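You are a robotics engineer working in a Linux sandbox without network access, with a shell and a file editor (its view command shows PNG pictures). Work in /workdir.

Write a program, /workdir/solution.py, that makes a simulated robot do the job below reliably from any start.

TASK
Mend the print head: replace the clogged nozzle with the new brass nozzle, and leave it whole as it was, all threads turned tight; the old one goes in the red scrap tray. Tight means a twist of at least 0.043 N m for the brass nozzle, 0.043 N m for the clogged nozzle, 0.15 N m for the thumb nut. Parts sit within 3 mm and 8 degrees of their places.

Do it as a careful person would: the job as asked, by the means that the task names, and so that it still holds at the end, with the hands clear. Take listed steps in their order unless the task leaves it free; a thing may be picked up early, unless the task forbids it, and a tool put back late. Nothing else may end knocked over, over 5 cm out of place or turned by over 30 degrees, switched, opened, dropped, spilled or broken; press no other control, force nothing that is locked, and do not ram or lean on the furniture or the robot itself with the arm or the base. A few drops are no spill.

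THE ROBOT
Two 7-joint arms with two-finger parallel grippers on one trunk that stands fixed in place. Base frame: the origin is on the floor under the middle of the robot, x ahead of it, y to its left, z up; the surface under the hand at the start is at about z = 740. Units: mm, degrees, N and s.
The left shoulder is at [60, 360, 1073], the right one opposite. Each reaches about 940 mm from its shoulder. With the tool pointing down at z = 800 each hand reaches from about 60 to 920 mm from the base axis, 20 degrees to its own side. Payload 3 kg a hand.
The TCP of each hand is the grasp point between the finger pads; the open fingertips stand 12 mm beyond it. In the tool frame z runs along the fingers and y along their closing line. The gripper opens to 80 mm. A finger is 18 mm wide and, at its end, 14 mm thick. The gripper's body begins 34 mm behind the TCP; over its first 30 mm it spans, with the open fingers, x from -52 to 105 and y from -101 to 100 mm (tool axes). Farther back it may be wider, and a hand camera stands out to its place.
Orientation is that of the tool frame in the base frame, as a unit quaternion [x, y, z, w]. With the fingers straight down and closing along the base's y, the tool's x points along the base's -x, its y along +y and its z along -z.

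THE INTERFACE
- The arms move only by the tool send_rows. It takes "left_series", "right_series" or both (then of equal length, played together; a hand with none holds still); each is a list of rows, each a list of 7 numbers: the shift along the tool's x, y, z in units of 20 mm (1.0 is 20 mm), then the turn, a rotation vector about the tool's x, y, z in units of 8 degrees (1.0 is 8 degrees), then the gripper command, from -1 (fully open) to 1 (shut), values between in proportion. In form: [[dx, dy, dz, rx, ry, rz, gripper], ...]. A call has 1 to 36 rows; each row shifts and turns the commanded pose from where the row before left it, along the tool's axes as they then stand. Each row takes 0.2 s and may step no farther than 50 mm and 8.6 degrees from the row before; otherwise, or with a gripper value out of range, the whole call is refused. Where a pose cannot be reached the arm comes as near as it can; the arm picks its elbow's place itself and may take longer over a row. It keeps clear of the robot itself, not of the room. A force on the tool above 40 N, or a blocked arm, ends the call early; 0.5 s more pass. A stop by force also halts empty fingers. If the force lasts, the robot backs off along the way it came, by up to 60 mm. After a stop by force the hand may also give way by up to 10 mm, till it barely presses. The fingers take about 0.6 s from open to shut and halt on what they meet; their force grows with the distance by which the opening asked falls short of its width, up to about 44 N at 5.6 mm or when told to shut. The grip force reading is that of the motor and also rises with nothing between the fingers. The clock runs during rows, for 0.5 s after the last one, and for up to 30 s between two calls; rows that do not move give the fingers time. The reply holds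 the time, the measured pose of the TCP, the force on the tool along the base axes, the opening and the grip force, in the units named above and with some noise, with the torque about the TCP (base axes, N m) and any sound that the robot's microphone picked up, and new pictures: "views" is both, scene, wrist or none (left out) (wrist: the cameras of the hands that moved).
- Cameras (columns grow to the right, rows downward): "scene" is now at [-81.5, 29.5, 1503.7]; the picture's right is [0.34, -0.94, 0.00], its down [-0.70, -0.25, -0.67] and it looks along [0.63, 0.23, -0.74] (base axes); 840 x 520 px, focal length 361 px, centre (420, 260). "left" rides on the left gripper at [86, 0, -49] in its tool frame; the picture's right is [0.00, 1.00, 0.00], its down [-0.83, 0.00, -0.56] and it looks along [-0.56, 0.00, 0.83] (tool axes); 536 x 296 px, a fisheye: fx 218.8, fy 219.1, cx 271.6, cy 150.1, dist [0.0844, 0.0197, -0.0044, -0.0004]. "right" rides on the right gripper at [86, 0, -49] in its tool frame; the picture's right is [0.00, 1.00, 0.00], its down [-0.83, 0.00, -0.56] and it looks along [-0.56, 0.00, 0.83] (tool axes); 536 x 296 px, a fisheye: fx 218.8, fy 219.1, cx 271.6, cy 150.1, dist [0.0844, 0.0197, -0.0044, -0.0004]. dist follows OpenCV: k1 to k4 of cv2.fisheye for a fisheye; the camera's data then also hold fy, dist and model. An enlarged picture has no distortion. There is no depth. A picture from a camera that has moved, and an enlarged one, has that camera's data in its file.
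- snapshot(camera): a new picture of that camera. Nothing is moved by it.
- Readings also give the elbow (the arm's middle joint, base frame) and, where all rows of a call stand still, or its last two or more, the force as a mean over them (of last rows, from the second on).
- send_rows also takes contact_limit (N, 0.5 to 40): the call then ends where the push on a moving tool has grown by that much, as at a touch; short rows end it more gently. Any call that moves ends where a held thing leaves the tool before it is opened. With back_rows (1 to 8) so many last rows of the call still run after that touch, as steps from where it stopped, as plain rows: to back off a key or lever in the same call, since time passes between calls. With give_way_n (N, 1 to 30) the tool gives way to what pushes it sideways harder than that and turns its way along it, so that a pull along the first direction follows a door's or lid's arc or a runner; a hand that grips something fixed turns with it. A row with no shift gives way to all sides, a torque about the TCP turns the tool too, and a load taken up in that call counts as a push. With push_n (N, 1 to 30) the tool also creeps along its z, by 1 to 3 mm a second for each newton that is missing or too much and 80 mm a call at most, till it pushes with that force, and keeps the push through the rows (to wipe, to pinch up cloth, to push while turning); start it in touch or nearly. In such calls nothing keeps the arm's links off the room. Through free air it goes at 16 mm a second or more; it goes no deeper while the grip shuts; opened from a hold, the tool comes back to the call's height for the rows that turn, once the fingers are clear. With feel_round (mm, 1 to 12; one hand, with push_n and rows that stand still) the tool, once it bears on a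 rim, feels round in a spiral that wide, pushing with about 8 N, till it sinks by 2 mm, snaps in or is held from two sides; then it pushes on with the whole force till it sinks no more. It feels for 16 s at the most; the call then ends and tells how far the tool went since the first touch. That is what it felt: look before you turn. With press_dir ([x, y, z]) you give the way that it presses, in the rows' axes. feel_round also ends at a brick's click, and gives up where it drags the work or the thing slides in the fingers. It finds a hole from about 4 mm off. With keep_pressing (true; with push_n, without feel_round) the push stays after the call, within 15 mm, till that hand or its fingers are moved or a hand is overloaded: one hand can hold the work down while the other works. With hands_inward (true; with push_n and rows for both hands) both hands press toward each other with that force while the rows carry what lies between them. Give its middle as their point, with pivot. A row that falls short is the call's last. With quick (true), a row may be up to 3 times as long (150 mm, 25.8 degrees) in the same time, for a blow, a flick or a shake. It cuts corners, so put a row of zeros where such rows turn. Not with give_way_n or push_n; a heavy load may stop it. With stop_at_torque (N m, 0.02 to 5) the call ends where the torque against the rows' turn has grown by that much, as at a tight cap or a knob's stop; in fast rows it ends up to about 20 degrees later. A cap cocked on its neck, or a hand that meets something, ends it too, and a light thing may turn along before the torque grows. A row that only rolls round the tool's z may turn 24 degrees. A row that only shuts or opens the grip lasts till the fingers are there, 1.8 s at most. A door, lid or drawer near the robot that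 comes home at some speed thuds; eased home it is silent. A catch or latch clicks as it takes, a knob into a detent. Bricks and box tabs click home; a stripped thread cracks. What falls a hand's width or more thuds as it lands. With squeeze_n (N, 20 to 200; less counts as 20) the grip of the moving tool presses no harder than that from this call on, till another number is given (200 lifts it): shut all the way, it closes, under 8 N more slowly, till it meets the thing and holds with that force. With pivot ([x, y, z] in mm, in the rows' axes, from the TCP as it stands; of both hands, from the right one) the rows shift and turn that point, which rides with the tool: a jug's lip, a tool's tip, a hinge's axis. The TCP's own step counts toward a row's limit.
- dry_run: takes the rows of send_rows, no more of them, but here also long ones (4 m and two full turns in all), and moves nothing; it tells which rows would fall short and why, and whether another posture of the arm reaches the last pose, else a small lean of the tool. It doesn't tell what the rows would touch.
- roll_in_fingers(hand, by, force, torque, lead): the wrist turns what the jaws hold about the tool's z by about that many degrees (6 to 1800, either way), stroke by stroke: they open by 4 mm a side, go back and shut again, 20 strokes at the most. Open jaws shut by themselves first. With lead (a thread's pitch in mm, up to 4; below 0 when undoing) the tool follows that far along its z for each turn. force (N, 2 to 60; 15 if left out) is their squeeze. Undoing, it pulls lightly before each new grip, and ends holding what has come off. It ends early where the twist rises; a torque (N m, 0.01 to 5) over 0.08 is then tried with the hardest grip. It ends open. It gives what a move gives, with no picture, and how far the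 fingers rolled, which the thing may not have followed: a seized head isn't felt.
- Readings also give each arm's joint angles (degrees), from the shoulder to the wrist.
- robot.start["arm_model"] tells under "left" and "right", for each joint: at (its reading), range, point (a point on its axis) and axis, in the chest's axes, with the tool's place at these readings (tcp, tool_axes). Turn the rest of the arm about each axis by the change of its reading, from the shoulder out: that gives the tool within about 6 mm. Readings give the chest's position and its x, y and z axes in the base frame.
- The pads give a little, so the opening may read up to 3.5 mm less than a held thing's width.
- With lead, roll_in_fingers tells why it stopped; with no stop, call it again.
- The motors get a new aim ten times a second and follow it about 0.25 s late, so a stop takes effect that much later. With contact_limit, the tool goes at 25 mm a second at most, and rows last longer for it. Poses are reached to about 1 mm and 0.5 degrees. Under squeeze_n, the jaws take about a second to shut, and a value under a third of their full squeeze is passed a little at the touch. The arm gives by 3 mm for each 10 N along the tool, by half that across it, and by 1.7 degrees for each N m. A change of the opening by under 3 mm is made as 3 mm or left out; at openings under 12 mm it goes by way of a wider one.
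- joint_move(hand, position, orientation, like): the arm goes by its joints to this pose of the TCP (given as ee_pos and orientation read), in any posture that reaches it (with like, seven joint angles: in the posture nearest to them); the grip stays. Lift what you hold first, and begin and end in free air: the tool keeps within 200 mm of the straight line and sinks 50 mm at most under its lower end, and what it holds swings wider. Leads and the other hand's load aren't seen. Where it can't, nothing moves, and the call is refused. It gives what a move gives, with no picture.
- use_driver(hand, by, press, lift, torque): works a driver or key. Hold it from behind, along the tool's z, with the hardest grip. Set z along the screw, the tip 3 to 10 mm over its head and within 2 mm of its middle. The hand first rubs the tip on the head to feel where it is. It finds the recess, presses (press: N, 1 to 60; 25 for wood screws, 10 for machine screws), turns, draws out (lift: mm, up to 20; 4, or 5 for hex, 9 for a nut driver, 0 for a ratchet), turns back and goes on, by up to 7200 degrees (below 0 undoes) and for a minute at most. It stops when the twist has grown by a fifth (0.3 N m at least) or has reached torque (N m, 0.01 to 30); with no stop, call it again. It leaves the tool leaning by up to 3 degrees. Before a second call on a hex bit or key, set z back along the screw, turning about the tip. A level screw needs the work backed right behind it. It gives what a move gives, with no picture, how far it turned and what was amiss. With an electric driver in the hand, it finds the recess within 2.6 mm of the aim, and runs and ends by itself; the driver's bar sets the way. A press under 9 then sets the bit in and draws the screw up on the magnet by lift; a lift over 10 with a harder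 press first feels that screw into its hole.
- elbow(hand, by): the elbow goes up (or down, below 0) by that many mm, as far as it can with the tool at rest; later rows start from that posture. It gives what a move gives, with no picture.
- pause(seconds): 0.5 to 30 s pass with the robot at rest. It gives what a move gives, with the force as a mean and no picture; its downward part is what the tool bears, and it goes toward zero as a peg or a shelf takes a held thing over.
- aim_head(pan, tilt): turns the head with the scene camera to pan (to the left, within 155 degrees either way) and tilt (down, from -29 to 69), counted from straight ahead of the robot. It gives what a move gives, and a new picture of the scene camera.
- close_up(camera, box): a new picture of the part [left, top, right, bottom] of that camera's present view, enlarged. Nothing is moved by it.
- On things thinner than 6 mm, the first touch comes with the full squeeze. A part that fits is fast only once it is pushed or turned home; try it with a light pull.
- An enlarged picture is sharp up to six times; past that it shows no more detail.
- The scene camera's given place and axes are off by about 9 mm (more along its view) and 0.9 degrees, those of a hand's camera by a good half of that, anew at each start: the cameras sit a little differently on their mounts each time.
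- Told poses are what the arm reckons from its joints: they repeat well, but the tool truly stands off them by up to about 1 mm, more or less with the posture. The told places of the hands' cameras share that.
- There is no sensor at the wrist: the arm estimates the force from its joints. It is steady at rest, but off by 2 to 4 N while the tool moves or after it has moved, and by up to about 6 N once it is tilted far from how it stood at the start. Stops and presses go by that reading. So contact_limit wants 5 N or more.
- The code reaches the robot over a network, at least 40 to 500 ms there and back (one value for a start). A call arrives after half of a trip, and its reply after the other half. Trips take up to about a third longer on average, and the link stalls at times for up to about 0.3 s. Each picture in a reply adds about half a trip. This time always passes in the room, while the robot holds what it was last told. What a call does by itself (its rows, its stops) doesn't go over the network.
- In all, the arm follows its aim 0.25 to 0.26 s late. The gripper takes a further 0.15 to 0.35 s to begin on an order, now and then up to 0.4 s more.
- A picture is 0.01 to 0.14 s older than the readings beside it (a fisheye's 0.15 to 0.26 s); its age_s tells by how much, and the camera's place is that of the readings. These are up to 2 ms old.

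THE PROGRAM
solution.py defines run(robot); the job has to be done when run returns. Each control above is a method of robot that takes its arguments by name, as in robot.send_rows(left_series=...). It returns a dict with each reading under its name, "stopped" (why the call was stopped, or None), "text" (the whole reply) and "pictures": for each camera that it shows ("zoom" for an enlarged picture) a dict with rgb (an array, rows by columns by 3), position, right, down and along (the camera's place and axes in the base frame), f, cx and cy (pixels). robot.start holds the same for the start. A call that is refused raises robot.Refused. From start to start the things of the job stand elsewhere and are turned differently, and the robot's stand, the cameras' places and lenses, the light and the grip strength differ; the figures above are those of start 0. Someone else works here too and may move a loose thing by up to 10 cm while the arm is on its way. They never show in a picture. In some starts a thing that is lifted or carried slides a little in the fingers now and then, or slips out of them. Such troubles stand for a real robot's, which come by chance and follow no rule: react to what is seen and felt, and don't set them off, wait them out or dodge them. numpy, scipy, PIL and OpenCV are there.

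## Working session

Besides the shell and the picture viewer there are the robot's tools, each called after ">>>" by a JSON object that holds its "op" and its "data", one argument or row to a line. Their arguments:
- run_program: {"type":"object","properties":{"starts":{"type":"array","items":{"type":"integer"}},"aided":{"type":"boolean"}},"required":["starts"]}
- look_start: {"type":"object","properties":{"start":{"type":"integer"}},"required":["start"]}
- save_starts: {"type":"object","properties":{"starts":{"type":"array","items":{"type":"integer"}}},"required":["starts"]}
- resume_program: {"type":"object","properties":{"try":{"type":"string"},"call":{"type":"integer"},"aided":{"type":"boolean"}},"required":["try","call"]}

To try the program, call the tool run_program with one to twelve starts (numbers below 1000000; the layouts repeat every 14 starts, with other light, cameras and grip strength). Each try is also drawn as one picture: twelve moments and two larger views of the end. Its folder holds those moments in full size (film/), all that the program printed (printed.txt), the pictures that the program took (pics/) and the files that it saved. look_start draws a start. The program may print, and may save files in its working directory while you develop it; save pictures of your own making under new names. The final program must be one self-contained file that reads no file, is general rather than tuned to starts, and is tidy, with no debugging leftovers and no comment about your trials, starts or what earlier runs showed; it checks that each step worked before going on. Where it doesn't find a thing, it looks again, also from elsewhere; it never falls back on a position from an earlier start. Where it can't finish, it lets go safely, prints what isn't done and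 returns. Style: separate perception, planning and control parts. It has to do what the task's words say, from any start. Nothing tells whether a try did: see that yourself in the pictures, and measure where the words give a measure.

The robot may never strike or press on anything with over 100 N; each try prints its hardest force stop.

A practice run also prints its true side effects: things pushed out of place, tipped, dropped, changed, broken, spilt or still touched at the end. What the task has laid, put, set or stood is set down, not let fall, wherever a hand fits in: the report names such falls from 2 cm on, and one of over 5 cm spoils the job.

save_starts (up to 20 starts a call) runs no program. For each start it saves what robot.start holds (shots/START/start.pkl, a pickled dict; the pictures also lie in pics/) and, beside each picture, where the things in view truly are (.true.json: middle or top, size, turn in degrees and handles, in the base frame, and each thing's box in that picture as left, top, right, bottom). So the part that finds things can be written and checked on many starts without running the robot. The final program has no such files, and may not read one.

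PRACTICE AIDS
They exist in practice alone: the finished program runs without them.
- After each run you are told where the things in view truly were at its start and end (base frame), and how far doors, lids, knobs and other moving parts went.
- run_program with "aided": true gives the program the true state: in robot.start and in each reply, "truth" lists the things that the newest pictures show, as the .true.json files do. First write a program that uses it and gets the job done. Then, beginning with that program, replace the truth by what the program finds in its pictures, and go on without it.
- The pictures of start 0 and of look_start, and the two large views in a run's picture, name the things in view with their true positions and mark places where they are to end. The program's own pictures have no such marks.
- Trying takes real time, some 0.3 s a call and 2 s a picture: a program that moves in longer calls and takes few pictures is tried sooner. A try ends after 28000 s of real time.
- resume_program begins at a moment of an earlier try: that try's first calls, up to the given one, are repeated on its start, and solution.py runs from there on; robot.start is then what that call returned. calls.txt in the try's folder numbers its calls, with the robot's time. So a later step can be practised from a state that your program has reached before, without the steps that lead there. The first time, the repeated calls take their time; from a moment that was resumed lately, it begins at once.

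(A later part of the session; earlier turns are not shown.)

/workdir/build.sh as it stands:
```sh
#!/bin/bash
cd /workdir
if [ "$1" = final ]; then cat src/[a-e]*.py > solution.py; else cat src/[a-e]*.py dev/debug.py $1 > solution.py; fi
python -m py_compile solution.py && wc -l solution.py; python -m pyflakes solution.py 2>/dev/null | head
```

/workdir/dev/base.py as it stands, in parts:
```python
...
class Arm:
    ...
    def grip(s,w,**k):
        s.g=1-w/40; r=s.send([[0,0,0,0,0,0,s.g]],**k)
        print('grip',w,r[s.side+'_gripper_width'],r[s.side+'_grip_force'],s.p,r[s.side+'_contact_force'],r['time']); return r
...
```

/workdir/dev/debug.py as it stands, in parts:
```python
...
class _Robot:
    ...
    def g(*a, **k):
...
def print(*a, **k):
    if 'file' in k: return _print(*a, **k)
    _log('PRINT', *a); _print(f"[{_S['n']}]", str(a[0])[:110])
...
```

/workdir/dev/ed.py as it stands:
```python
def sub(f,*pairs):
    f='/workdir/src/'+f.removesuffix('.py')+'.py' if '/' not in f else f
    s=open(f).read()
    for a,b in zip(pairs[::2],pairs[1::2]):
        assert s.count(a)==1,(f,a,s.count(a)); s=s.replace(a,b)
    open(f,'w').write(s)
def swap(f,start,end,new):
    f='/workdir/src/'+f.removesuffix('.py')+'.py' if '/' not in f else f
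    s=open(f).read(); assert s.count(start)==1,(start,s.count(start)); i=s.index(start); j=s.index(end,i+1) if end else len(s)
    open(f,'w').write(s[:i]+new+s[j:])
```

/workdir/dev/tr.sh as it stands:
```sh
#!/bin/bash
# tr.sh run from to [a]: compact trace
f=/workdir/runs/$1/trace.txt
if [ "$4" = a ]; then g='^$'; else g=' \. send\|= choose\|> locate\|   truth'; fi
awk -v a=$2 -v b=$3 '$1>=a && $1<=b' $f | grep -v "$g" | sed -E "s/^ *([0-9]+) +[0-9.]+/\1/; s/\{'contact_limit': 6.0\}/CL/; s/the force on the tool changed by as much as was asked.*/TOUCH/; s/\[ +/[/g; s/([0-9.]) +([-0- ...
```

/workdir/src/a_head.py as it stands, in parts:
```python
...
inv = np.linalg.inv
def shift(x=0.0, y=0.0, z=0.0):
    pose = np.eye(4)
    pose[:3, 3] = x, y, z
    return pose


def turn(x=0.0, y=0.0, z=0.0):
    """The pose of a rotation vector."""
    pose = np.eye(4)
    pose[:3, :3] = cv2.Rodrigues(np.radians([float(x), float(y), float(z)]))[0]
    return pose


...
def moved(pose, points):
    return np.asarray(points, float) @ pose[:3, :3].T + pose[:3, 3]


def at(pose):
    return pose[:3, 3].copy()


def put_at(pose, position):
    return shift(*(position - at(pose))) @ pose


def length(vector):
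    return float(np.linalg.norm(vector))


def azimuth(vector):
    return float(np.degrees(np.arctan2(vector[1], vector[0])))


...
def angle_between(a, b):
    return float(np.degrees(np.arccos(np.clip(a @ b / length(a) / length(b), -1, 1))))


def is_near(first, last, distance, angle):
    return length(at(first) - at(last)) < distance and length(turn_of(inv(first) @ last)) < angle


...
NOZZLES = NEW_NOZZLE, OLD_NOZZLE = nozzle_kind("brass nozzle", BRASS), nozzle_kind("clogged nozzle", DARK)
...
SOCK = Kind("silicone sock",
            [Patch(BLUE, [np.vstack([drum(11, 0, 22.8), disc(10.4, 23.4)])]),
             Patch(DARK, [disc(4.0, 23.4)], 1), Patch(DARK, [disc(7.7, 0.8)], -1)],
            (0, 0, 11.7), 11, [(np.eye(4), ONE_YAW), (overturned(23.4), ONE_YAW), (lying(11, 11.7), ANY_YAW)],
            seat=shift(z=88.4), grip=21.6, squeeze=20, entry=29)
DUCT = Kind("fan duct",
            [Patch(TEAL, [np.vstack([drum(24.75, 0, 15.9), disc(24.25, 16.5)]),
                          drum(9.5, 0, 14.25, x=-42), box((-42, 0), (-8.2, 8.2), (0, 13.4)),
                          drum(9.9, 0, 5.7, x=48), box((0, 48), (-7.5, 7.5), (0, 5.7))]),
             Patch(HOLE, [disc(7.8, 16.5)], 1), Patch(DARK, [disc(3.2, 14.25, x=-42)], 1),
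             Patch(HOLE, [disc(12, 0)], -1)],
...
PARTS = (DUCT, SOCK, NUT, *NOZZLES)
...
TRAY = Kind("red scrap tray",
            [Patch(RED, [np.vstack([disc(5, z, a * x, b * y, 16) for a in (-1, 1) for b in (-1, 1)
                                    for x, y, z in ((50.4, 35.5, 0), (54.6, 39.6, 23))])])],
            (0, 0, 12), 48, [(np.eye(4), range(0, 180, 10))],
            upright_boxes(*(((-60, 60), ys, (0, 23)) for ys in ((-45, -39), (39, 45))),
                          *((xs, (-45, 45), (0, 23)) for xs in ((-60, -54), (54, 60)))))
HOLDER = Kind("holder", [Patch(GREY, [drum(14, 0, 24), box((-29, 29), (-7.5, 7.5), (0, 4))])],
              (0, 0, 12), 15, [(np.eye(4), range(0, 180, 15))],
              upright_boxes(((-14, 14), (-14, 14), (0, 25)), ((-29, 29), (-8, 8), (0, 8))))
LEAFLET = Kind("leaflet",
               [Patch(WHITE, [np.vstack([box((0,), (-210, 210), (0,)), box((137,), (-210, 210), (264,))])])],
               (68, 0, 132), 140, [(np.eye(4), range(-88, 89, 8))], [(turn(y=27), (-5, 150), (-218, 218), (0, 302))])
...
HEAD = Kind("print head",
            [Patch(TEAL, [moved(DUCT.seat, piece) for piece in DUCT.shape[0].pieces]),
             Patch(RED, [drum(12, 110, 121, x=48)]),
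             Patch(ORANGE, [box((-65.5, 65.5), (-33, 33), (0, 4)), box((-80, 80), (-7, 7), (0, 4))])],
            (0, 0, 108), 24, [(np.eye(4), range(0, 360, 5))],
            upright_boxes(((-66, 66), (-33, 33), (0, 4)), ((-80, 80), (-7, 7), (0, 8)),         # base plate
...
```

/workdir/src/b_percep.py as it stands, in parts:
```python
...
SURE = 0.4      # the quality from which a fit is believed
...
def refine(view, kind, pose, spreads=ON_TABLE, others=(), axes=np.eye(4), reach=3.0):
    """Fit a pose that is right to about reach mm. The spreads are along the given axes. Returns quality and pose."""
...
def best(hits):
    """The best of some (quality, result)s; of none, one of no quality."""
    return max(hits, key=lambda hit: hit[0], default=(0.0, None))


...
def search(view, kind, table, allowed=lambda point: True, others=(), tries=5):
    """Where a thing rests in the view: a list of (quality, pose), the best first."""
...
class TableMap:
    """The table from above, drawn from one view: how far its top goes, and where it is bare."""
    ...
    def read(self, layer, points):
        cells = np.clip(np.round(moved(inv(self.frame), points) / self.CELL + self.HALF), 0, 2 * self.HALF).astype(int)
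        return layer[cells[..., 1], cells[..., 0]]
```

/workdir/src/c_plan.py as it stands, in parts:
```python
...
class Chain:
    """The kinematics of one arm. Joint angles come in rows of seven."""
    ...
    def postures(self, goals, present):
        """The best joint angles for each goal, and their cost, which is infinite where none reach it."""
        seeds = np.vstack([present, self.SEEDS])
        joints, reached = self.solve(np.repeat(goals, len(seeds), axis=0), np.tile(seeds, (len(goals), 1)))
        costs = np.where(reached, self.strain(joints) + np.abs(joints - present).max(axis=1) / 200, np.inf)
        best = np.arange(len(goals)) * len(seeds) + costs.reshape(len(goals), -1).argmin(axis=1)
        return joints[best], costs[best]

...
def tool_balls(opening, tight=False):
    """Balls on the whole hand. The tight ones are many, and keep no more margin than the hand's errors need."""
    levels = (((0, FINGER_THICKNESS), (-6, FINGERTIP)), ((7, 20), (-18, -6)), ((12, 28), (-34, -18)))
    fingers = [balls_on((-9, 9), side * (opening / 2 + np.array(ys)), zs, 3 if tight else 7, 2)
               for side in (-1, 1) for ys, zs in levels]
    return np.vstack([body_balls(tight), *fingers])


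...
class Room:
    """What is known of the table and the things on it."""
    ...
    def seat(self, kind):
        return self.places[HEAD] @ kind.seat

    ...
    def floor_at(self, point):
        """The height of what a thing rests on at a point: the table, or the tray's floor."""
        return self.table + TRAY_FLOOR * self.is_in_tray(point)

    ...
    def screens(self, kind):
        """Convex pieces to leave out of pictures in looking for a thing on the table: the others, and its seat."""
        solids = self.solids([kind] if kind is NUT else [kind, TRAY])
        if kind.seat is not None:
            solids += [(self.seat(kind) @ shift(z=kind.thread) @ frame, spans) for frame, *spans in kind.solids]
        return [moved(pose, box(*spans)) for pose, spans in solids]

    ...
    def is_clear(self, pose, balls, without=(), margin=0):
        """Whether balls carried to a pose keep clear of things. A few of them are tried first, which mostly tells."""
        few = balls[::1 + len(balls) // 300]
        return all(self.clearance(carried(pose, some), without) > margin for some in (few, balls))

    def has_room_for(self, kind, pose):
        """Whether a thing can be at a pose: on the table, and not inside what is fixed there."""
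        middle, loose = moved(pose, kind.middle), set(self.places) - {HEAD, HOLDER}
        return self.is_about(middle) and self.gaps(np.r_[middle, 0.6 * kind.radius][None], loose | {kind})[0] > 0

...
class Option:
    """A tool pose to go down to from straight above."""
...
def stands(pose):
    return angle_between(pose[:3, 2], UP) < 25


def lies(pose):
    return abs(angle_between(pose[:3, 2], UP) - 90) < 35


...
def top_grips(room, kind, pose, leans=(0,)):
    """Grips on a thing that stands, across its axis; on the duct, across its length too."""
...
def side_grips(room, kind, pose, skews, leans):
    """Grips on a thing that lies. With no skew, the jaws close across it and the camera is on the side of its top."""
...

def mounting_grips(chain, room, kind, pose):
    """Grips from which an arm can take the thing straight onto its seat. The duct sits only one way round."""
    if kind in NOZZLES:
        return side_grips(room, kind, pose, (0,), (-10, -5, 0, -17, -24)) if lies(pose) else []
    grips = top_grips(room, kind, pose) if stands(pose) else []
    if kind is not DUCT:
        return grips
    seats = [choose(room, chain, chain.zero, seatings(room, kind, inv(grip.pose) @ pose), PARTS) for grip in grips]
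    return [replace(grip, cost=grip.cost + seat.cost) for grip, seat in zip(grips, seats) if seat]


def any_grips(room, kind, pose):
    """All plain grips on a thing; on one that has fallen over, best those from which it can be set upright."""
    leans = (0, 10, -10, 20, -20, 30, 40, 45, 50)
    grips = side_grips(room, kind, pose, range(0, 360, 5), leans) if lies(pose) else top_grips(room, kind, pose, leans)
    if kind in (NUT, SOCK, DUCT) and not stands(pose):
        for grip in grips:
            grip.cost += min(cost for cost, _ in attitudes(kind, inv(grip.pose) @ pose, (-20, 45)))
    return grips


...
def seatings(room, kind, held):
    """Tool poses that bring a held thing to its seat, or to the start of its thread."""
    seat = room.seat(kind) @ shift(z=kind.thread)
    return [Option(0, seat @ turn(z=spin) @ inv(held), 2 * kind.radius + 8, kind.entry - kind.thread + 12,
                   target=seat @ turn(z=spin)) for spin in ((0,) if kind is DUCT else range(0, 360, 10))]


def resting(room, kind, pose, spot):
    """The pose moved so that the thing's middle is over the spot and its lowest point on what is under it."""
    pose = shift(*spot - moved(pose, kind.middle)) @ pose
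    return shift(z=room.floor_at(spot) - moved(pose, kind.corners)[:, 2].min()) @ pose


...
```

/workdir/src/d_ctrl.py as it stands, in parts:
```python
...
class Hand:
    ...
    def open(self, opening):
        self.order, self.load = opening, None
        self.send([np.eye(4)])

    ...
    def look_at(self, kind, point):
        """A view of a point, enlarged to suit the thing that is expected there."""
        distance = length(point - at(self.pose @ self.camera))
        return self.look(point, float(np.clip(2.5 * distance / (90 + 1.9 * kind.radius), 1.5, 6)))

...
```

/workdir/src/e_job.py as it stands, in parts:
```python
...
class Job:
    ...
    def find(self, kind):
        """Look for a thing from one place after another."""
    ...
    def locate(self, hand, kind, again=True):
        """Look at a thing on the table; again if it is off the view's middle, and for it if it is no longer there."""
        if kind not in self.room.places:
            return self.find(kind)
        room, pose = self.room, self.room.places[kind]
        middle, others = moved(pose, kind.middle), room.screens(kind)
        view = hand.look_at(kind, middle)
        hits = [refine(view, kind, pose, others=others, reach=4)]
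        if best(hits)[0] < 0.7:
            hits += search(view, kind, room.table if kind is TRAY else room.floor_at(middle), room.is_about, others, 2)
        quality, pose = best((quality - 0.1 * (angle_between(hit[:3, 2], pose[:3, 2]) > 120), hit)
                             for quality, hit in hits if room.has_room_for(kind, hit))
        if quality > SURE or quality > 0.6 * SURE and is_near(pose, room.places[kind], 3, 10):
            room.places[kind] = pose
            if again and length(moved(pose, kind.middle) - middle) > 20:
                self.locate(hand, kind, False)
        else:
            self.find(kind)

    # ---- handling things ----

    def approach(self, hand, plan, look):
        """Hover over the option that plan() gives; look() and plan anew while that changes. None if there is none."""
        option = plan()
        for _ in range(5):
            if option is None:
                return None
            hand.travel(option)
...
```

```bash
cd /workdir; cat > dev/rolls.sh <<'E'
#!/bin/bash
for r in /workdir/runs/$1*; do echo "${r##*/}: $(grep ' \. roll' $r/trace.txt | sed -E "s/.*'by': (-?)360.*'fingers rolled': (-?[0-9]+)\.0, 'strokes': ([0-9]+).*/\2\/\3/; s/.*'by': (-?)360.*/?/" | sed 's/360\/3/o/' | tr '\n' ' ')"; done
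E
chmod +x dev/rolls.sh; dev/rolls.sh 039; grep -h "40 N" runs/039_start94/trace.txt | cut -c1-300; W=210 dev/tr.sh 039_start94 335 414 | tail -32
```

```text
039_start100: -o -o -o -o -o -o -260/2 -o -o -o -o -250/2 o o 360/5 o 2/2 2/2 o o o o o o 41/2 16/2 
039_start101: -o -o -o -o -o -o -240/2 -o -o -o -o -230/2 o o o 312/4 2/2 o o o o o o 28/2 2/2 
039_start102: -o -o -o -o -o -o -250/2 -o -o -o -o -240/2 o 360/5 360/7 316/6 2/2 o o o o o o 38/2 2/2 
039_start103: -o -o -o -o -o -o -240/2 -o -o -o -o -230/2 o o o 311/4 2/2 o o o o o o 11/2 254/6 
039_start82: -o -o -o -o -o -o -230/2 -o -o -o -o 360/7 o 360/7 316/6 2/2 o o o o o o 22/2 42/2 
039_start89: -o -o -o -o -o -o -240/2 -o -o -o -o -230/2 o o o 317/4 2/2 o o o o o o 224/4 2/2 
039_start94: -o -o -o -o -o -o -o -o -o -o -240/2 o o 360/5 312/4 2/2 o o o o o o 11/2 2/2 
039_start95: -o -o -o -o -o -o -o -o -o -o -250/2 o o o 319/4 2/2 o o o o o o 42/2 15/2 
039_start96: -o -o -o -o -o -o -240/2 -o -o -o -o -230/2 o o o 316/4 2/2 o o o o o o 12/2 2/2 
039_start97: -o -o -o -o -o -o -250/2 -o -o -o -o -240/2 o 360/5 o 360/8 2/2 2/2 o o o o o o 11/2 42/2 
039_start98: -o -o -o -o -o -o -260/2 -o -o -o -o -250/2 o o o 316/4 2/2 o o o o o o 38/2 2/2 
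039_start99: -o -o -o -o -o -o -250/2 -o -o -o -o -250/2 360/5 o 360/5 312/4 2/2 o o o o o o 11/2 1/2 
 278  739.3   . send l 1 {'squeeze_n': 20} [659.7 100.3 763.6] s138 l0 w 16.0 F [-0.6 -1.6  1.4]   the force on the tool passed its limit at 40 N (the reading {}
335   = in_hand pic336 nut [-0.1 -0. 18.2]z[0 0 -100]y45 -> ([-0.1 -0. 18.2]z[0 0 -100]y44 True)
340   = in_hand pic341 nut [-0.1 -0. 18.2]z[0 0 -100]y44 -> ([-0.1 -0.1 18.2]z[0 0 -100]y46 True)
348   = lower left [779.6 147.7 866.4]z[0 0 -100]y166 3 2 -> 1.13
350  = seat  -> True
350  > fasten left nut
350   > hover_over_seat left nut
352   = hover_over_seat  -> <c0.0 [779.6 147.6 867.9] s165 l0 w37 q[16,47,1,73,0,60,1]>
352   > inspect_seat left nut
353    = on_seat pic354 nut [779.6 147.6 844.1]z[0 0 100]y90 -> (5.26 0.92)
353   = inspect_seat  -> 5.26
353   > reach_down left nut
353    > hover_over_seat left nut
359    = hover_over_seat  -> <c0.1 [779.6 147.6 867.9] s180 l-0 w37 q[16,47,0,73,0,60,16]>
365    = lower left [779.6 147.6 867.9]z[0 0 -100]y180 1.50 -> -0.13
371   . roll l 0 {'by': 360, 'lead': 0.8, 'force': 26, 'torque': 0.23} [779.6 147.9 873.3] s15 l0 w 38.0 F [-1.9 -1. 0.8] [-2 53 27 73 -25 60 -138]  {'fingers rolled': 360.0, 'strokes': 3}
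377   . roll l 0 {'by': 360, 'lead': 0.8, 'force': 26, 'torque': 0.23} [780.1 147.9 871.3] s15 l-0 w 38.0 F [-0.9 -1.2 0.6] [-2 53 27 72 -24 60 -138]  {'fingers rolled': 360.0, 'strokes': 3}
381   . roll l 0 {'by': 360, 'lead': 0.8, 'force': 26, 'torque': 0.23} [779.7 147.7 871.7] s15 l0 w 38.0 F [-0.8 -1.3 1.6] [-2 53 27 72 -24 60 -137]  {'fingers rolled': 360.0, 'strokes': 3}
385   . roll l 0 {'by': 360, 'lead': 0.8, 'force': 26, 'torque': 0.23} [779.2 147.7 869.9] s15 l0 w 38.0 F [-1. -2.1 1.] [-2 53 27 72 -24 60 -137]  {'fingers rolled': 360.0, 'strokes': 3}
389   . roll l 0 {'by': 360, 'lead': 0.8, 'force': 26, 'torque': 0.23} [780.1 147.8 869.] s16 l0 w 38.0 F [-1. -0.9 1.4] [-2 53 26 73 -24 59 -137]  {'fingers rolled': 360.0, 'strokes': 3}
393   . roll l 0 {'by': 360, 'lead': 0.8, 'force': 26, 'torque': 0.23} [779.8 147.7 868.3] s15 l0 w 38.0 F [-0.9 -1.6 -1.] [-1 54 26 72 -24 60 -137]  {'fingers rolled': 360.0, 'strokes': 3}
395   . roll l 0 {'by': 360, 'lead': 0.8, 'force': 26, 'torque': 0.23} [780.2 147.5 868.6] s177 l-0 w 38.4 F [-0.4 -1.6 0.1] [17 50 -1 73 0 57 13] the twist at the wrist rose to the torque asked for {'fingers r
399   . roll l 0 {'by': 360, 'lead': 0.8, 'force': 26, 'torque': 0.23} [779.6 147.6 868.4] s-154 l0 w 38.0 F [-0.4 -1.3 0.1] [20 50 -6 73 5 57 40] the twist at the wrist rose to the torque asked for {'fingers r
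401   > inspect_seat left nut
402    = on_seat pic403 nut [779.6 147.6 844.1]z[0 0 100]y90 -> (0.35 0.93)
402   = inspect_seat  -> 0.35
402 > check_tray
409     located [702.3 293.3 740.5]z[-1 0 100]y98 truth [703.0, 294.0, 751.0] -81.0 0
410     located [692.8 288. 750.7]z[87 50 0]y98 truth [709.0, 298.0, 751.0] 120.0 90
410  > scrap
410 > withdraw
410  > park left
414 PRINT The print head is mended.
```

```bash
cd /workdir && W=230 dev/tr.sh 039_start94 268 296 a | grep -v "= choose" | head -50; grep -h "squeeze_n': 20}" runs/03[789]_*/trace.txt | awk '{for(i=1;i<=NF;i++) if($i=="w") printf "%s ", $(i+1)}'
```

```text
268   . send l 1  [779.5 99.6 855.9] s155 l0 w 25.5 F [-0.9 -1.9 -0.5]
269   . send l 1  [779.5 99.7 855.9] s155 l0 w 25.5 F [-1. -2. -0.5]
270   . send l 6  [779.4 99.8 887.1] s155 l0 w 25.5 F [-1.4 -1.9 -0.2]
270   > inspect_seat left brass
271    = on_seat pic272 brass [779.5 99.6 820.2]z[0 0 100]y90 -> (0.02 0.85)
271       truth [780.0, 100.0, 839.0] yaw -139.0 tilt 0
271   = inspect_seat  -> 0.02
271 > put_on sock
271  > pick left sock .
271   > descend left sock .
272    . send l 16  [659.3 100.5 794.3] s135 l-0 w 34.6 F [-0.1 -1.9 1.6] [18 41 6 102 -6 37 -18]
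273    . send l 2  [659.2 100.5 794.3] s135 l-0 w 34.6 F [0. -1.6 1.2]
273    > locate left sock
274       located [659.3 100.2 740.5]z[0 0 100]y152 truth [660.0, 101.0, 752.0] -30.0 0
275    . send l 1  [659.2 99.8 794.4] s137 l-0 w 34.6 F [-1.2 -1.4 -0.6]
276     . send l 7 CL [659.7 99.9 766.5] s137 l-0 w 34.6 F [-1.2 -2.2 -0.6]
277     . send l 4 CL [659.2 100.1 762.3] s138 l0 w 34.6 F [-1.2 -1.5 0.7]
277    = lower left [659.3 100.1 762.1]z[0 0 -100]y137 2 -> 0.17
277   = descend  -> <c0.0 [659.3 100.1 762.1] s137 l0 w34 q[21,41,3,102,-3,37,-17]>
278   . send l 1 {'squeeze_n': 20} [659.7 100.3 763.6] s138 l0 w 16.0 F [-0.6 -1.6 1.4]   the force on the tool passed its limit at 40 N (the reading {}
279   . send l 6  [659.7 99.7 795.9] s138 l0 w 16.0 F [-0.1 -1.6 -0.2]
279  = pick  -> True
279  > seat left sock
280   = in_hand pic281 sock [0.1 -0. 23.1]z[1 0 -100]y-15 -> ([0.1 0.1 23.1]z[1 0 -100]y-15 True)
280      truth [659.0, 101.0, 784.0] yaw -31.0 tilt 0 mine [659.7 99.9 784.5] tilt 0.2 intool [1.4 0.5 11.9]
281   . send l 16  [779.8 99.5 893.2] s115 l1 w 16.0 F [-0.5 -0.3 -0.5] [14 52 9  66 -9 63 -41]
282   . send l 2  [779.6 99.4 892.7] s115 l1 w 16.0 F [-0.6 0. -0.6]
283   = in_hand pic284 sock [0.1 0.1 23.1]z[1 0 -100]y-15 -> ([0.1 -0.3 23.1]z[1 1 -100]y-15 True)
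283      truth [780.0, 100.0, 881.0] yaw -53.0 tilt 0 mine [779.3 99.5 881.3] tilt 0.3 intool [0.3 0.6 11.7]
284   . send l 1  [779.6 99.4 892.7] s115 l1 w 16.0 F [-0.7 0. -0.6]
285   . send l 1  [779.5 99.6 892.7] s115 l0 w 16.0 F [-1.3 -0.3 0.]
286   . send l 1  [779.5 99.5 893.1] s115 l-0 w 16.0 F [-0.7 -0.6 0.2]
287   . send l 1  [779.4 99.4 891.8] s115 l1 w 16.0 F [-1.1 -1.4 0.1]
288   . send l 1  [780.4 99.3 884.4] s115 l1 w 16.0 F [0. -1.9 0.4]
289   . send l 1  [779.8 99.8 883.3] s115 l1 w 16.0 F [-1.1 -1.3 0.4]
290   . send l 1  [780.3 99.8 884.] s115 l0 w 16.0 F [-0.5 -0.3 0.7]
291   . send l 1  [780. 99.7 883.8] s115 l0 w 16.0 F [-0.6 -1.1 0.1]
292    . send l 15 CL [779.7 99.5 855.5] s115 l1 w 21.7 F [-0.1 -5.6 1.7] [14 55 9  66 -9 60 -41]
293    . send l 5 CL [779.6 99.3 853.] s115 l0 w 21.7 F [-0.5 -2.1 1.3]   TOUCH
293   = lower left [779.7 99.5 850.7]z[0 1 -100]y115 3 2 -> 2.30
293  = seat  -> True
293  > fasten left sock
294   . send l 8 {'push_n': 25, 'press_dir': '..'} [779.9 98.9 851.3] s115 l0 w 21.7 F [-12. 1.2 25.4]   {'heard': 'snap'}
295   . send l 6 {'push_n': 1, 'press_dir': '..'} [779.8 98.8 850.8] s115 l0 w 21.7 F [1. -3.5 1.6]
296   . send l 1  [779.9 99.9 850.7] s115 l0 w 33.8 F [-0.8 -2.2 1.4]
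22.1 15.6 22.1 15.6 22.0 15.6 22.0 15.5 22.0 15.0 22.1 14.9 22.0 15.8 22.0 15.4 22.1 14.3 22.0 16.1 21.6 16.5 22.1 15.4 21.6 15.6 22.1 15.0 22.2 15.9 22.0 15.0 21.9 15.3 22.0 16.1 22.1 15.7 22.0 15.5 22.1 15.4 22.0 16.4 21.9 15.0 22.1 15.4 22.0 15.4 22.0 16.5 22.0 15.5 21.7 15.8 22.0 16.0 22.0 15.7 21.7 16.0 21.9 15.3 22.1 15.4 21.7 15.5 22.0 15.5 22.0 16.0 
```

```bash
cd /workdir && python - <<'E'
exec(open('dev/ed.py').read())
swap('c_plan','def mounting_grips(','def any_grips(','''def mounting_grips(chain, room, kind, pose):
    """Grips from which an arm can take the thing straight onto its seat; if it has no thread, the way round it was."""
    if kind in NOZZLES:
        return side_grips(room, kind, pose, (0,), (-10, -5, 0, -17, -24)) if lies(pose) else []
    grips = top_grips(room, kind, pose) if stands(pose) else []
    if kind.thread or not grips:
        return grips
    tools = [room.seat(kind) @ inv(pose) @ grip.pose for grip in grips]
    costs = chain.postures([shift(z=kind.entry + 12) @ tool for tool in tools], chain.zero)[1]
    return [replace(grip, cost=grip.cost + cost) for grip, tool, cost in zip(grips, tools, costs)
            if np.isfinite(cost) and room.is_clear(tool, tool_balls(round(grip.opening)), PARTS)]


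''')
swap('c_plan','''    seat = room.seat(kind) @ shift(z=kind.thread)
    return [Option(0''','def resting(','''    options = []
    for spin in (0,) if kind is DUCT else range(-180, 180, 10):
        target = room.seat(kind) @ shift(z=kind.thread) @ turn(z=spin)
        options.append(Option(0 if kind.thread else abs(spin) / 2, target @ inv(held), 2 * kind.radius + 8,
                              kind.entry - kind.thread + 12, target=target))
    return options


''')
swap('e_job','''        room, pose = self.room, self.room.places[kind]
        middle, others''','    # ---- handling things','''        room, last = self.room, self.room.places[kind]
        middle, others = moved(last, kind.middle), room.screens(kind)
        view = hand.look_at(kind, middle)
        hits = [refine(view, kind, last, others=others, reach=4)]
        if best(hits)[0] < 0.7:
            hits += search(view, kind, room.table if kind is TRAY else room.floor_at(middle), room.is_about, others, 2)
        quality, pose = best((quality - 0.1 * (angle_between(hit[:3, 2], last[:3, 2]) > 120), hit)
                             for quality, hit in hits if room.has_room_for(kind, hit))
        if quality < 0.6 * SURE or quality < SURE and not is_near(pose, last, 3, 10):
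            return self.find(kind)
        if kind is SOCK and stands(pose) and stands(last):      # it is round, so its heading can only be remembered
            pose = put_at(last, at(pose))
        room.places[kind] = pose
        if again and length(moved(pose, kind.middle) - middle) > 20:
            self.locate(hand, kind, False)

''')
E
./build.sh; awk 'length>120{print FILENAME":"FNR": "$0}' src/*.py; cat > /tmp/ld.py <<'E'
import types,sys,pickle,time
src=''.join(open(f'/workdir/src/{n}.py').read() for n in ('a_head','b_percep','c_plan','d_ctrl','e_job'))
m=types.ModuleType('m'); sys.modules['m']=m; exec(src,m.__dict__); globals().update({k:v for k,v in m.__dict__.items() if not k.startswith('__')})
K={k.name:k for k in (*PARTS,TRAY,HOLDER,LEAFLET,HEAD)}
def load(run,dump):
    d=pickle.load(open(f'/workdir/runs/{run}/{dump}','rb')); st=pickle.load(open(f'/workdir/runs/{run}/start.pkl','rb'))
    room=Room(d['table']); room.places={K[a]:b for a,b in d['places'].items()}; room.map=TableMap.__new__(TableMap); vars(room.map).update(d['map'])
    return d,st,room
E
cp /tmp/ld.py dev/ld.py; python - <<'E'
exec(open('/workdir/dev/ld.py').read())
d,st,room=load('038_start89','dump_365_setback.pkl')
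ch=Chain(st,'left'); t=time.time()
print([(round(g.cost,1),round(azimuth(g.pose[:3,0]))) for g in mounting_grips(ch,room,DUCT,room.places[DUCT])],azimuth(room.places[DUCT][:3,0]))
p=shift(650,-50,740)@turn(z=90)
print([(round(g.cost,1),round(azimuth(g.pose[:3,0]))) for g in mounting_grips(ch,room,SOCK,p)[::2]],time.time()-t)
E
```

```text
1930 solution.py
[(np.float64(0.7), -31), (np.float64(3.7), -31)] -30.5980505298482
[(np.float64(0.7), 90), (np.float64(0.7), 105), (np.float64(0.7), 120), (np.float64(0.7), 135), (np.float64(0.8), -135), (np.float64(0.9), -120), (np.float64(1.2), -105), (np.float64(2.1), -45), (np.float64(0.9), 45), (np.float64(0.9), 60), (np.float64(0.8), 75)] 0.1975095272064209
```

>>> {"op": "run_program", "data": {
  "starts": [104,105,106,107,108,109,110,111,112,113,114,115],
  "aided": true
}}

```text
start 104: the program ran to its end; ended at 1263 s after 893 calls; force stops 0; side effects: none; picture: runs/040_start104/film.png
truly, at the start (base frame, mm): fan duct middle [680.0, 3.0, 846.0], turned -90.0 degrees; brass nozzle middle [614.0, -118.0, 746.0], turned -22.0 degrees; thumb nut middle [680.0, 48.0, 852.0], turned -90.0 degrees; red scrap tray top [638.0, 150.0, 744.0], turned 29.0 degrees; red scrap tray middle [638.0, 150.0, 751.0], turned 29.0 degrees
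truly, at the end (base frame, mm): fan duct middle [680.0, 3.0, 846.0], turned -90.0 degrees; brass nozzle middle [680.0, 0.0, 839.0], turned -176.0 degrees; thumb nut middle [589.0, 17.0, 751.0], turned 67.0 degrees; clogged nozzle middle [636.0, 148.0, 751.0], turned 119.0 degrees; red scrap tray top [638.0, 150.0, 744.0], turned 29.0 degrees
[324] Setback: the thumb nut has slipped out of the fingers
[451] Setback: the thumb nut is not to be seen
[616] Setback: the thumb nut is not to be seen
[689] Setback: the thumb nut is not to be seen
[807] Setback: the thumb nut is not to be seen
[883] Setback: the thumb nut is not to be seen
[886] Setback: the left arm was stopped: stopped in row 4 (left hand): the arm was blocked (forearm on something out
[893] Not done: fit the thumb nut; check the clogged nozzle in the tray
calls 893 time 1262.8 cpu 99

start 105: the program ran to its end; ended at 1182 s after 473 calls; force stops 0; side effects: none; picture: runs/040_start105/film.png
truly, at the start (base frame, mm): fan duct middle [680.0, 3.0, 846.0], turned -90.0 degrees; brass nozzle middle [652.0, -234.0, 746.0], turned 96.0 degrees; silicone sock middle [680.0, 0.0, 840.0], turned -90.0 degrees; thumb nut middle [680.0, 48.0, 852.0], turned -90.0 degrees; red scrap tray top [704.0, 260.0, 744.0], turned -89.0 degrees; red scrap tray middle [704.0, 260.0, 751.0], turned -89.0 degrees
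truly, at the end (base frame, mm): fan duct middle [680.0, 3.0, 846.0], turned -90.0 degrees; brass nozzle middle [680.0, 0.0, 839.0], turned -112.0 degrees; thumb nut middle [680.0, 48.0, 852.0], turned 58.0 degrees; clogged nozzle middle [706.0, 267.0, 751.0], turned 150.0 degrees; red scrap tray top [704.0, 259.0, 744.0], turned -89.0 degrees
[473] The print head is mended.
calls 473 time 1181.7 cpu 30

start 106: the program ran to its end; ended at 1102 s after 383 calls; force stops 0; side effects: none; picture: runs/040_start106/film.png
truly, at the start (base frame, mm): fan duct middle [680.0, 53.0, 846.0], turned -90.0 degrees; brass nozzle middle [597.0, -73.0, 746.0], turned 51.0 degrees; thumb nut middle [680.0, 98.0, 852.0], turned -90.0 degrees; red scrap tray top [717.0, 167.0, 744.0], turned 159.0 degrees; red scrap tray middle [717.0, 167.0, 751.0], turned 159.0 degrees
truly, at the end (base frame, mm): fan duct middle [680.0, 53.0, 846.0], turned -90.0 degrees; brass nozzle middle [680.0, 50.0, 839.0], turned -167.0 degrees; thumb nut middle [680.0, 98.0, 852.0], turned 51.0 degrees; clogged nozzle middle [717.0, 167.0, 751.0], turned 150.0 degrees; red scrap tray top [717.0, 167.0, 744.0], turned 159.0 degrees
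[383] The print head is mended.
calls 383 time 1101.7 cpu 18

start 107: the program ran to its end; ended at 1217 s after 440 calls; force stops 0; side effects: none; picture: runs/040_start107/film.png
truly, at the start (base frame, mm): fan duct middle [730.0, 53.0, 846.0], turned -90.0 degrees; thumb nut middle [730.0, 98.0, 852.0], turned -90.0 degrees; red scrap tray top [695.0, 276.0, 744.0], turned -83.0 degrees; red scrap tray middle [695.0, 276.0, 751.0], turned -83.0 degrees
truly, at the end (base frame, mm): fan duct middle [730.0, 53.0, 846.0], turned -90.0 degrees; thumb nut middle [730.0, 98.0, 852.0], turned 111.0 degrees; clogged nozzle middle [695.0, 277.0, 751.0], turned 120.0 degrees; red scrap tray top [695.0, 276.0, 744.0], turned -83.0 degrees
[440] The print head is mended.
calls 440 time 1216.9 cpu 56

start 108: the program ran to its end; ended at 1217 s after 396 calls; force stops 0; side effects: none; picture: runs/040_start108/film.png
truly, at the start (base frame, mm): fan duct middle [780.0, 103.0, 846.0], turned -90.0 degrees; brass nozzle middle [708.0, 26.0, 746.0], turned -45.0 degrees; thumb nut middle [780.0, 148.0, 852.0], turned -90.0 degrees; red scrap tray top [703.0, 294.0, 744.0], turned -81.0 degrees; red scrap tray middle [703.0, 294.0, 751.0], turned -81.0 degrees
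truly, at the end (base frame, mm): fan duct middle [780.0, 103.0, 846.0], turned -90.0 degrees; brass nozzle middle [780.0, 100.0, 839.0], turned -173.0 degrees; thumb nut middle [780.0, 148.0, 852.0], turned -149.0 degrees; clogged nozzle middle [704.0, 298.0, 751.0], turned 119.0 degrees; red scrap tray top [702.0, 294.0, 744.0], turned -81.0 degrees
[396] The print head is mended.
calls 396 time 1216.5 cpu 25

start 109: the program ran to its end; ended at 1191 s after 427 calls; force stops 0; side effects: none; picture: runs/040_start109/film.png
truly, at the start (base frame, mm): fan duct middle [549.0, 412.0, 846.0], turned -45.0 degrees; brass nozzle middle [526.0, 312.0, 746.0], turned -77.0 degrees; thumb nut middle [517.0, 444.0, 852.0], turned -45.0 degrees; red scrap tray top [717.0, 367.0, 744.0], turned 0.0 degrees; leaflet middle [692.0, 733.0, 873.0], turned -34.0 degrees
truly, at the end (base frame, mm): fan duct middle [549.0, 412.0, 846.0], turned -45.0 degrees; brass nozzle middle [551.0, 410.0, 839.0], turned 91.0 degrees; silicone sock middle [551.0, 410.0, 840.0], turned -45.0 degrees; thumb nut middle [517.0, 444.0, 852.0], turned -60.0 degrees; clogged nozzle middle [717.0, 367.0, 751.0], turned 150.0 degrees; red scrap tray top [717.0, 366.0, 744.0], turned 0.0 degrees
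[175] Setback: Refused('it found no way there; nothing moved')
[426] The print head is mended.
calls 426 time 1190.9 cpu 27

start 110: the program ran to its end; ended at 1307 s after 489 calls; force stops 0; side effects: none; picture: runs/040_start110/film.png
truly, at the start (base frame, mm): fan duct middle [730.0, -47.0, 846.0], turned -90.0 degrees; brass nozzle middle [819.0, 24.0, 746.0], turned -93.0 degrees; thumb nut middle [730.0, -2.0, 852.0], turned -90.0 degrees; red scrap tray top [692.0, 146.0, 744.0], turned -67.0 degrees; red scrap tray middle [692.0, 146.0, 751.0], turned -67.0 degrees
truly, at the end (base frame, mm): fan duct middle [730.0, -47.0, 846.0], turned -90.0 degrees; brass nozzle middle [730.0, -50.0, 839.0], turned 177.0 degrees; thumb nut middle [730.0, -2.0, 852.0], turned 52.0 degrees; clogged nozzle middle [684.0, 137.0, 751.0], turned -30.0 degrees; red scrap tray top [693.0, 146.0, 744.0], turned -67.0 degrees
[235] Setback: the left arm was stopped: stopped in row 27 (left hand): the arm was blocked (forearm on something ou
[245] Setback: the left arm was stopped: stopped in row 26 (left hand): the arm was blocked; the commanded pose is n
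[256] Setback: the left arm was stopped: stopped in row 29 (left hand): the arm was blocked (forearm on something ou
[489] The print head is mended.
calls 489 time 1306.9 cpu 32

start 111: the program ran to its end; ended at 1061 s after 403 calls; force stops 0; side effects: none; picture: runs/040_start111/film.png
truly, at the start (base frame, mm): fan duct middle [680.0, 3.0, 846.0], turned -90.0 degrees; brass nozzle middle [588.0, -166.0, 746.0], turned 137.0 degrees; thumb nut middle [680.0, 48.0, 852.0], turned -90.0 degrees; red scrap tray top [629.0, 159.0, 744.0], turned 44.0 degrees; red scrap tray middle [629.0, 159.0, 751.0], turned 44.0 degrees
truly, at the end (base frame, mm): fan duct middle [680.0, 3.0, 846.0], turned -90.0 degrees; brass nozzle middle [680.0, 0.0, 839.0], turned -162.0 degrees; thumb nut middle [680.0, 48.0, 852.0], turned 52.0 degrees; clogged nozzle middle [629.0, 160.0, 751.0], turned 120.0 degrees; red scrap tray top [629.0, 159.0, 744.0], turned 44.0 degrees
[403] The print head is mended.
calls 403 time 1060.8 cpu 19

start 112: the program ran to its end; ended at 1084 s after 384 calls; force stops 0; side effects: none; picture: runs/040_start112/film.png
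truly, at the start (base frame, mm): fan duct middle [680.0, 103.0, 846.0], turned -90.0 degrees; brass nozzle middle [575.0, 117.0, 746.0], turned -143.0 degrees; thumb nut middle [680.0, 148.0, 852.0], turned -90.0 degrees; red scrap tray top [669.0, 293.0, 744.0], turned -59.0 degrees; red scrap tray middle [669.0, 293.0, 751.0], turned -59.0 degrees
truly, at the end (base frame, mm): fan duct middle [680.0, 103.0, 846.0], turned -90.0 degrees; brass nozzle middle [680.0, 100.0, 839.0], turned 144.0 degrees; thumb nut middle [680.0, 148.0, 852.0], turned 59.0 degrees; clogged nozzle middle [669.0, 294.0, 751.0], turned 120.0 degrees; red scrap tray top [669.0, 293.0, 744.0], turned -59.0 degrees
[384] The print head is mended.
calls 384 time 1083.8 cpu 27

start 113: the program ran to its end; ended at 1107 s after 400 calls; force stops 0; side effects: none; picture: runs/040_start113/film.png
truly, at the start (base frame, mm): fan duct middle [680.0, 53.0, 846.0], turned -90.0 degrees; brass nozzle middle [580.0, -33.0, 746.0], turned -104.0 degrees; thumb nut middle [680.0, 98.0, 852.0], turned -90.0 degrees; red scrap tray top [746.0, 204.0, 744.0], turned 170.0 degrees; red scrap tray middle [746.0, 204.0, 751.0], turned 170.0 degrees
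truly, at the end (base frame, mm): fan duct middle [679.0, 53.0, 846.0], turned -90.0 degrees; brass nozzle middle [680.0, 50.0, 839.0], turned -144.0 degrees; thumb nut middle [680.0, 98.0, 852.0], turned 61.0 degrees; clogged nozzle middle [756.0, 203.0, 751.0], turned 149.0 degrees; red scrap tray top [747.0, 204.0, 744.0], turned 170.0 degrees
[400] The print head is mended.
calls 400 time 1106.9 cpu 26

start 114: the program ran to its end; ended at 1090 s after 393 calls; force stops 0; side effects: none; picture: runs/040_start114/film.png
truly, at the start (base frame, mm): fan duct middle [680.0, 103.0, 846.0], turned -90.0 degrees; brass nozzle middle [772.0, 29.0, 746.0], turned 20.0 degrees; thumb nut middle [680.0, 148.0, 852.0], turned -90.0 degrees; red scrap tray top [587.0, 240.0, 744.0], turned -88.0 degrees; red scrap tray middle [587.0, 240.0, 751.0], turned -88.0 degrees
truly, at the end (base frame, mm): fan duct middle [680.0, 103.0, 846.0], turned -90.0 degrees; thumb nut middle [680.0, 148.0, 852.0], turned 13.0 degrees; clogged nozzle middle [585.0, 239.0, 751.0], turned 119.0 degrees; red scrap tray top [588.0, 240.0, 744.0], turned -88.0 degrees
[393] The print head is mended.
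calls 393 time 1089.8 cpu 18

start 115: the program ran to its end; ended at 1314 s after 451 calls; force stops 0; side effects: none; picture: runs/040_start115/film.png
truly, at the start (base frame, mm): fan duct middle [730.0, 3.0, 846.0], turned -90.0 degrees; brass nozzle middle [693.0, -147.0, 746.0], turned -84.0 degrees; thumb nut middle [730.0, 48.0, 852.0], turned -90.0 degrees; red scrap tray top [751.0, 150.0, 744.0], turned -161.0 degrees; red scrap tray middle [751.0, 150.0, 751.0], turned -161.0 degrees
truly, at the end (base frame, mm): fan duct middle [730.0, 3.0, 846.0], turned -89.0 degrees; brass nozzle middle [730.0, 0.0, 839.0], turned -161.0 degrees; thumb nut middle [730.0, 48.0, 852.0], turned 72.0 degrees; clogged nozzle middle [756.0, 153.0, 751.0], turned 150.0 degrees; red scrap tray top [752.0, 150.0, 744.0], turned -161.0 degrees
[451] The print head is mended.
calls 451 time 1314.1 cpu 30
```

```bash
cd /workdir; grep -h "blocked" runs/040_start110/trace.txt runs/040_start104/trace.txt | grep PRINT | cut -c1-420; W=200 dev/tr.sh 040_start110 226 262 a | grep -v "= choose\|truth\|search\|locate" | head -50
```

```text
 235  666.8 PRINT Setback: the left arm was stopped: stopped in row 27 (left hand): the arm was blocked (forearm on something outside); the commanded pose is now the measured one
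 245  683.6 PRINT Setback: the left arm was stopped: stopped in row 26 (left hand): the arm was blocked; the commanded pose is now the measured one
 256  702.0 PRINT Setback: the left arm was stopped: stopped in row 29 (left hand): the arm was blocked (forearm on something outside); the commanded pose is now the measured one
 886 1247.0 PRINT Setback: the left arm was stopped: stopped in row 4 (left hand): the arm was blocked (forearm on something outside); the commanded pose is now the measured one
226    = in_hand pic227 brass [8.1 17.4 20.8]z[-54 -71 -46]y-180 -> ([8. 17.4 20.8]z[-54 -71 -45]y-180 True)
227    . send l 1  [630.7 12.5 791.9] s30 l20 w 13.4 F [5.8 -0.1 1.]
228    . send l 1  [630.9 11.6 791.8] s30 l20 w 13.4 F [3.2 0. 1.7]
229     . send l 8 CL [631.1 11.8 763.2] s30 l20 w 13.4 F [2.6 2.7 0.]
230     . send l 4 CL [631.4 12.1 760.1] s30 l20 w 13.4 F [2.3 -0.5 1.1]   TOUCH
230    = lower left [631.3 11.8 758.4]z[30 17 -94]y30 4 -> 1.66
231    . send l 1  [631.4 12.1 760.1] s30 l20 w 24.4 F [2.3 -0.6 0.6]
232    . send l 6  [631.4 12.2 791.8] s30 l20 w 24.4 F [3.3 -1.2 0.9]
232   = set_down  -> True
233  > pick right brass .
233   > descend right brass .
233    > park left
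234     . elbo l 0 {'by': 300} [631.4 12.2 791.6] s30 l20 w 24.4 F [3.3 -1.2 0.8] [50 43 -18 105 -14 26 -100]
235     . send l 34  [483.8 286.5 1077.1] s132 l-0 w 79.6 F [3.2 0.8 1.5] [40 -24 -27 141 -15 60 -26]  the arm was blocked (forearm on something outside); the com {'the left forearm leant on something
235    ! park Setback('the left arm was stopped: stopped in row 27 (left hand): the arm was blocked (forearm on something outside); the commanded pose is now the measured one')
235   ! descend Setback('the left arm was stopped: stopped in row 27 (left hand): the arm was blocked (forearm on something outside); the commanded pose is now the measured one')
235  ! pick Setback('the left arm was stopped: stopped in row 27 (left hand): the arm was blocked (forearm on something outside); the commanded pose is now the measured one')
235 ! put_on Setback('the left arm was stopped: stopped in row 27 (left hand): the arm was blocked (forearm on something outside); the commanded pose is now the measured one')
235 PRINT Setback: the left arm was stopped: stopped in row 27 (left hand): the arm was blocked (forearm on something outside); the commanded pose is now the measured one
235 > back_off
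235 > take_stock
236  . send l 18  [669.5 -49.2 1026.] s180 l0 w 79.6 F [3.3 -0.1 0.4] [44 38 -15 71 10 72 29]
237  . send l 2  [669.7 -49.1 1025.5] s180 l0 w 79.6 F [4.3 -1.5 0.3]
243 > put_on brass
243  > pick right brass .
243   > descend right brass .
243    > park left
244     . elbo l 0 {'by': 300} [669.9 -49.2 1025.5] s180 l0 w 79.6 F [4.3 -1.4 0.3] [44 38 -15 71 10 72 29]
245     . send l 32  [461.2 286.1 1158.8] s-179 l1 w 79.6 F [2.3 1.7 0.4] [30 -29 -19 133 -4 74 16]  the arm was blocked; the commanded pose is now the measured {'the left forearm leant on something, 
245    ! park Setback('the left arm was stopped: stopped in row 26 (left hand): the arm was blocked; the commanded pose is now the measured one')
245   ! descend Setback('the left arm was stopped: stopped in row 26 (left hand): the arm was blocked; the commanded pose is now the measured one')
245  ! pick Setback('the left arm was stopped: stopped in row 26 (left hand): the arm was blocked; the commanded pose is now the measured one')
245 ! put_on Setback('the left arm was stopped: stopped in row 26 (left hand): the arm was blocked; the commanded pose is now the measured one')
245 PRINT Setback: the left arm was stopped: stopped in row 26 (left hand): the arm was blocked; the commanded pose is now the measured one
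245 > back_off
245 > take_stock
246  . send l 19  [669.4 -49.5 1025.4] s-180 l-0 w 79.6 F [3.6 -0.1 -0.4] [38 37 -5 72 3 71 32]
247  . send l 1  [669.7 -48.4 1026.6] s180 l-0 w 79.6 F [2.7 2.2 0.9]
248  . send l 2  [670. -48.8 1026.2] s180 l-0 w 79.6 F [3. 1.6 1.]
254 > put_on brass
254  > pick right brass .
254   > descend right brass .
254    > park left
255     . elbo l 0 {'by': 300} [670. -48.7 1026.2] s180 l-0 w 79.6 F [2.9 1.6 1.] [37 37 -5 71 3 72 32]
256     . send l 32  [414. 317. 1145.9] s180 l0 w 79.6 F [2.1 1.4 0.8] [20 -38 -11 142 -6 75 12]  the arm was blocked (forearm on something outside); the com {'the left forearm leant on something, up 
256    ! park Setback('the left arm was stopped: stopped in row 29 (left hand): the arm was blocked (forearm on something outside); the commanded pose is now the measured one')
256   ! descend Setback('the left arm was stopped: stopped in row 29 (left hand): the arm was blocked (forearm on something outside); the commanded pose is now the measured one')
256  ! pick Setback('the left arm was stopped: stopped in row 29 (left hand): the arm was blocked (forearm on something outside); the commanded pose is now the measured one')
256 ! put_on Setback('the left arm was stopped: stopped in row 29 (left hand): the arm was blocked (forearm on something outside); the commanded pose is now the measured one')
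256 PRINT Setback: the left arm was stopped: stopped in row 29 (left hand): the arm was blocked (forearm on something outside); the commanded pose is now the measured one
```

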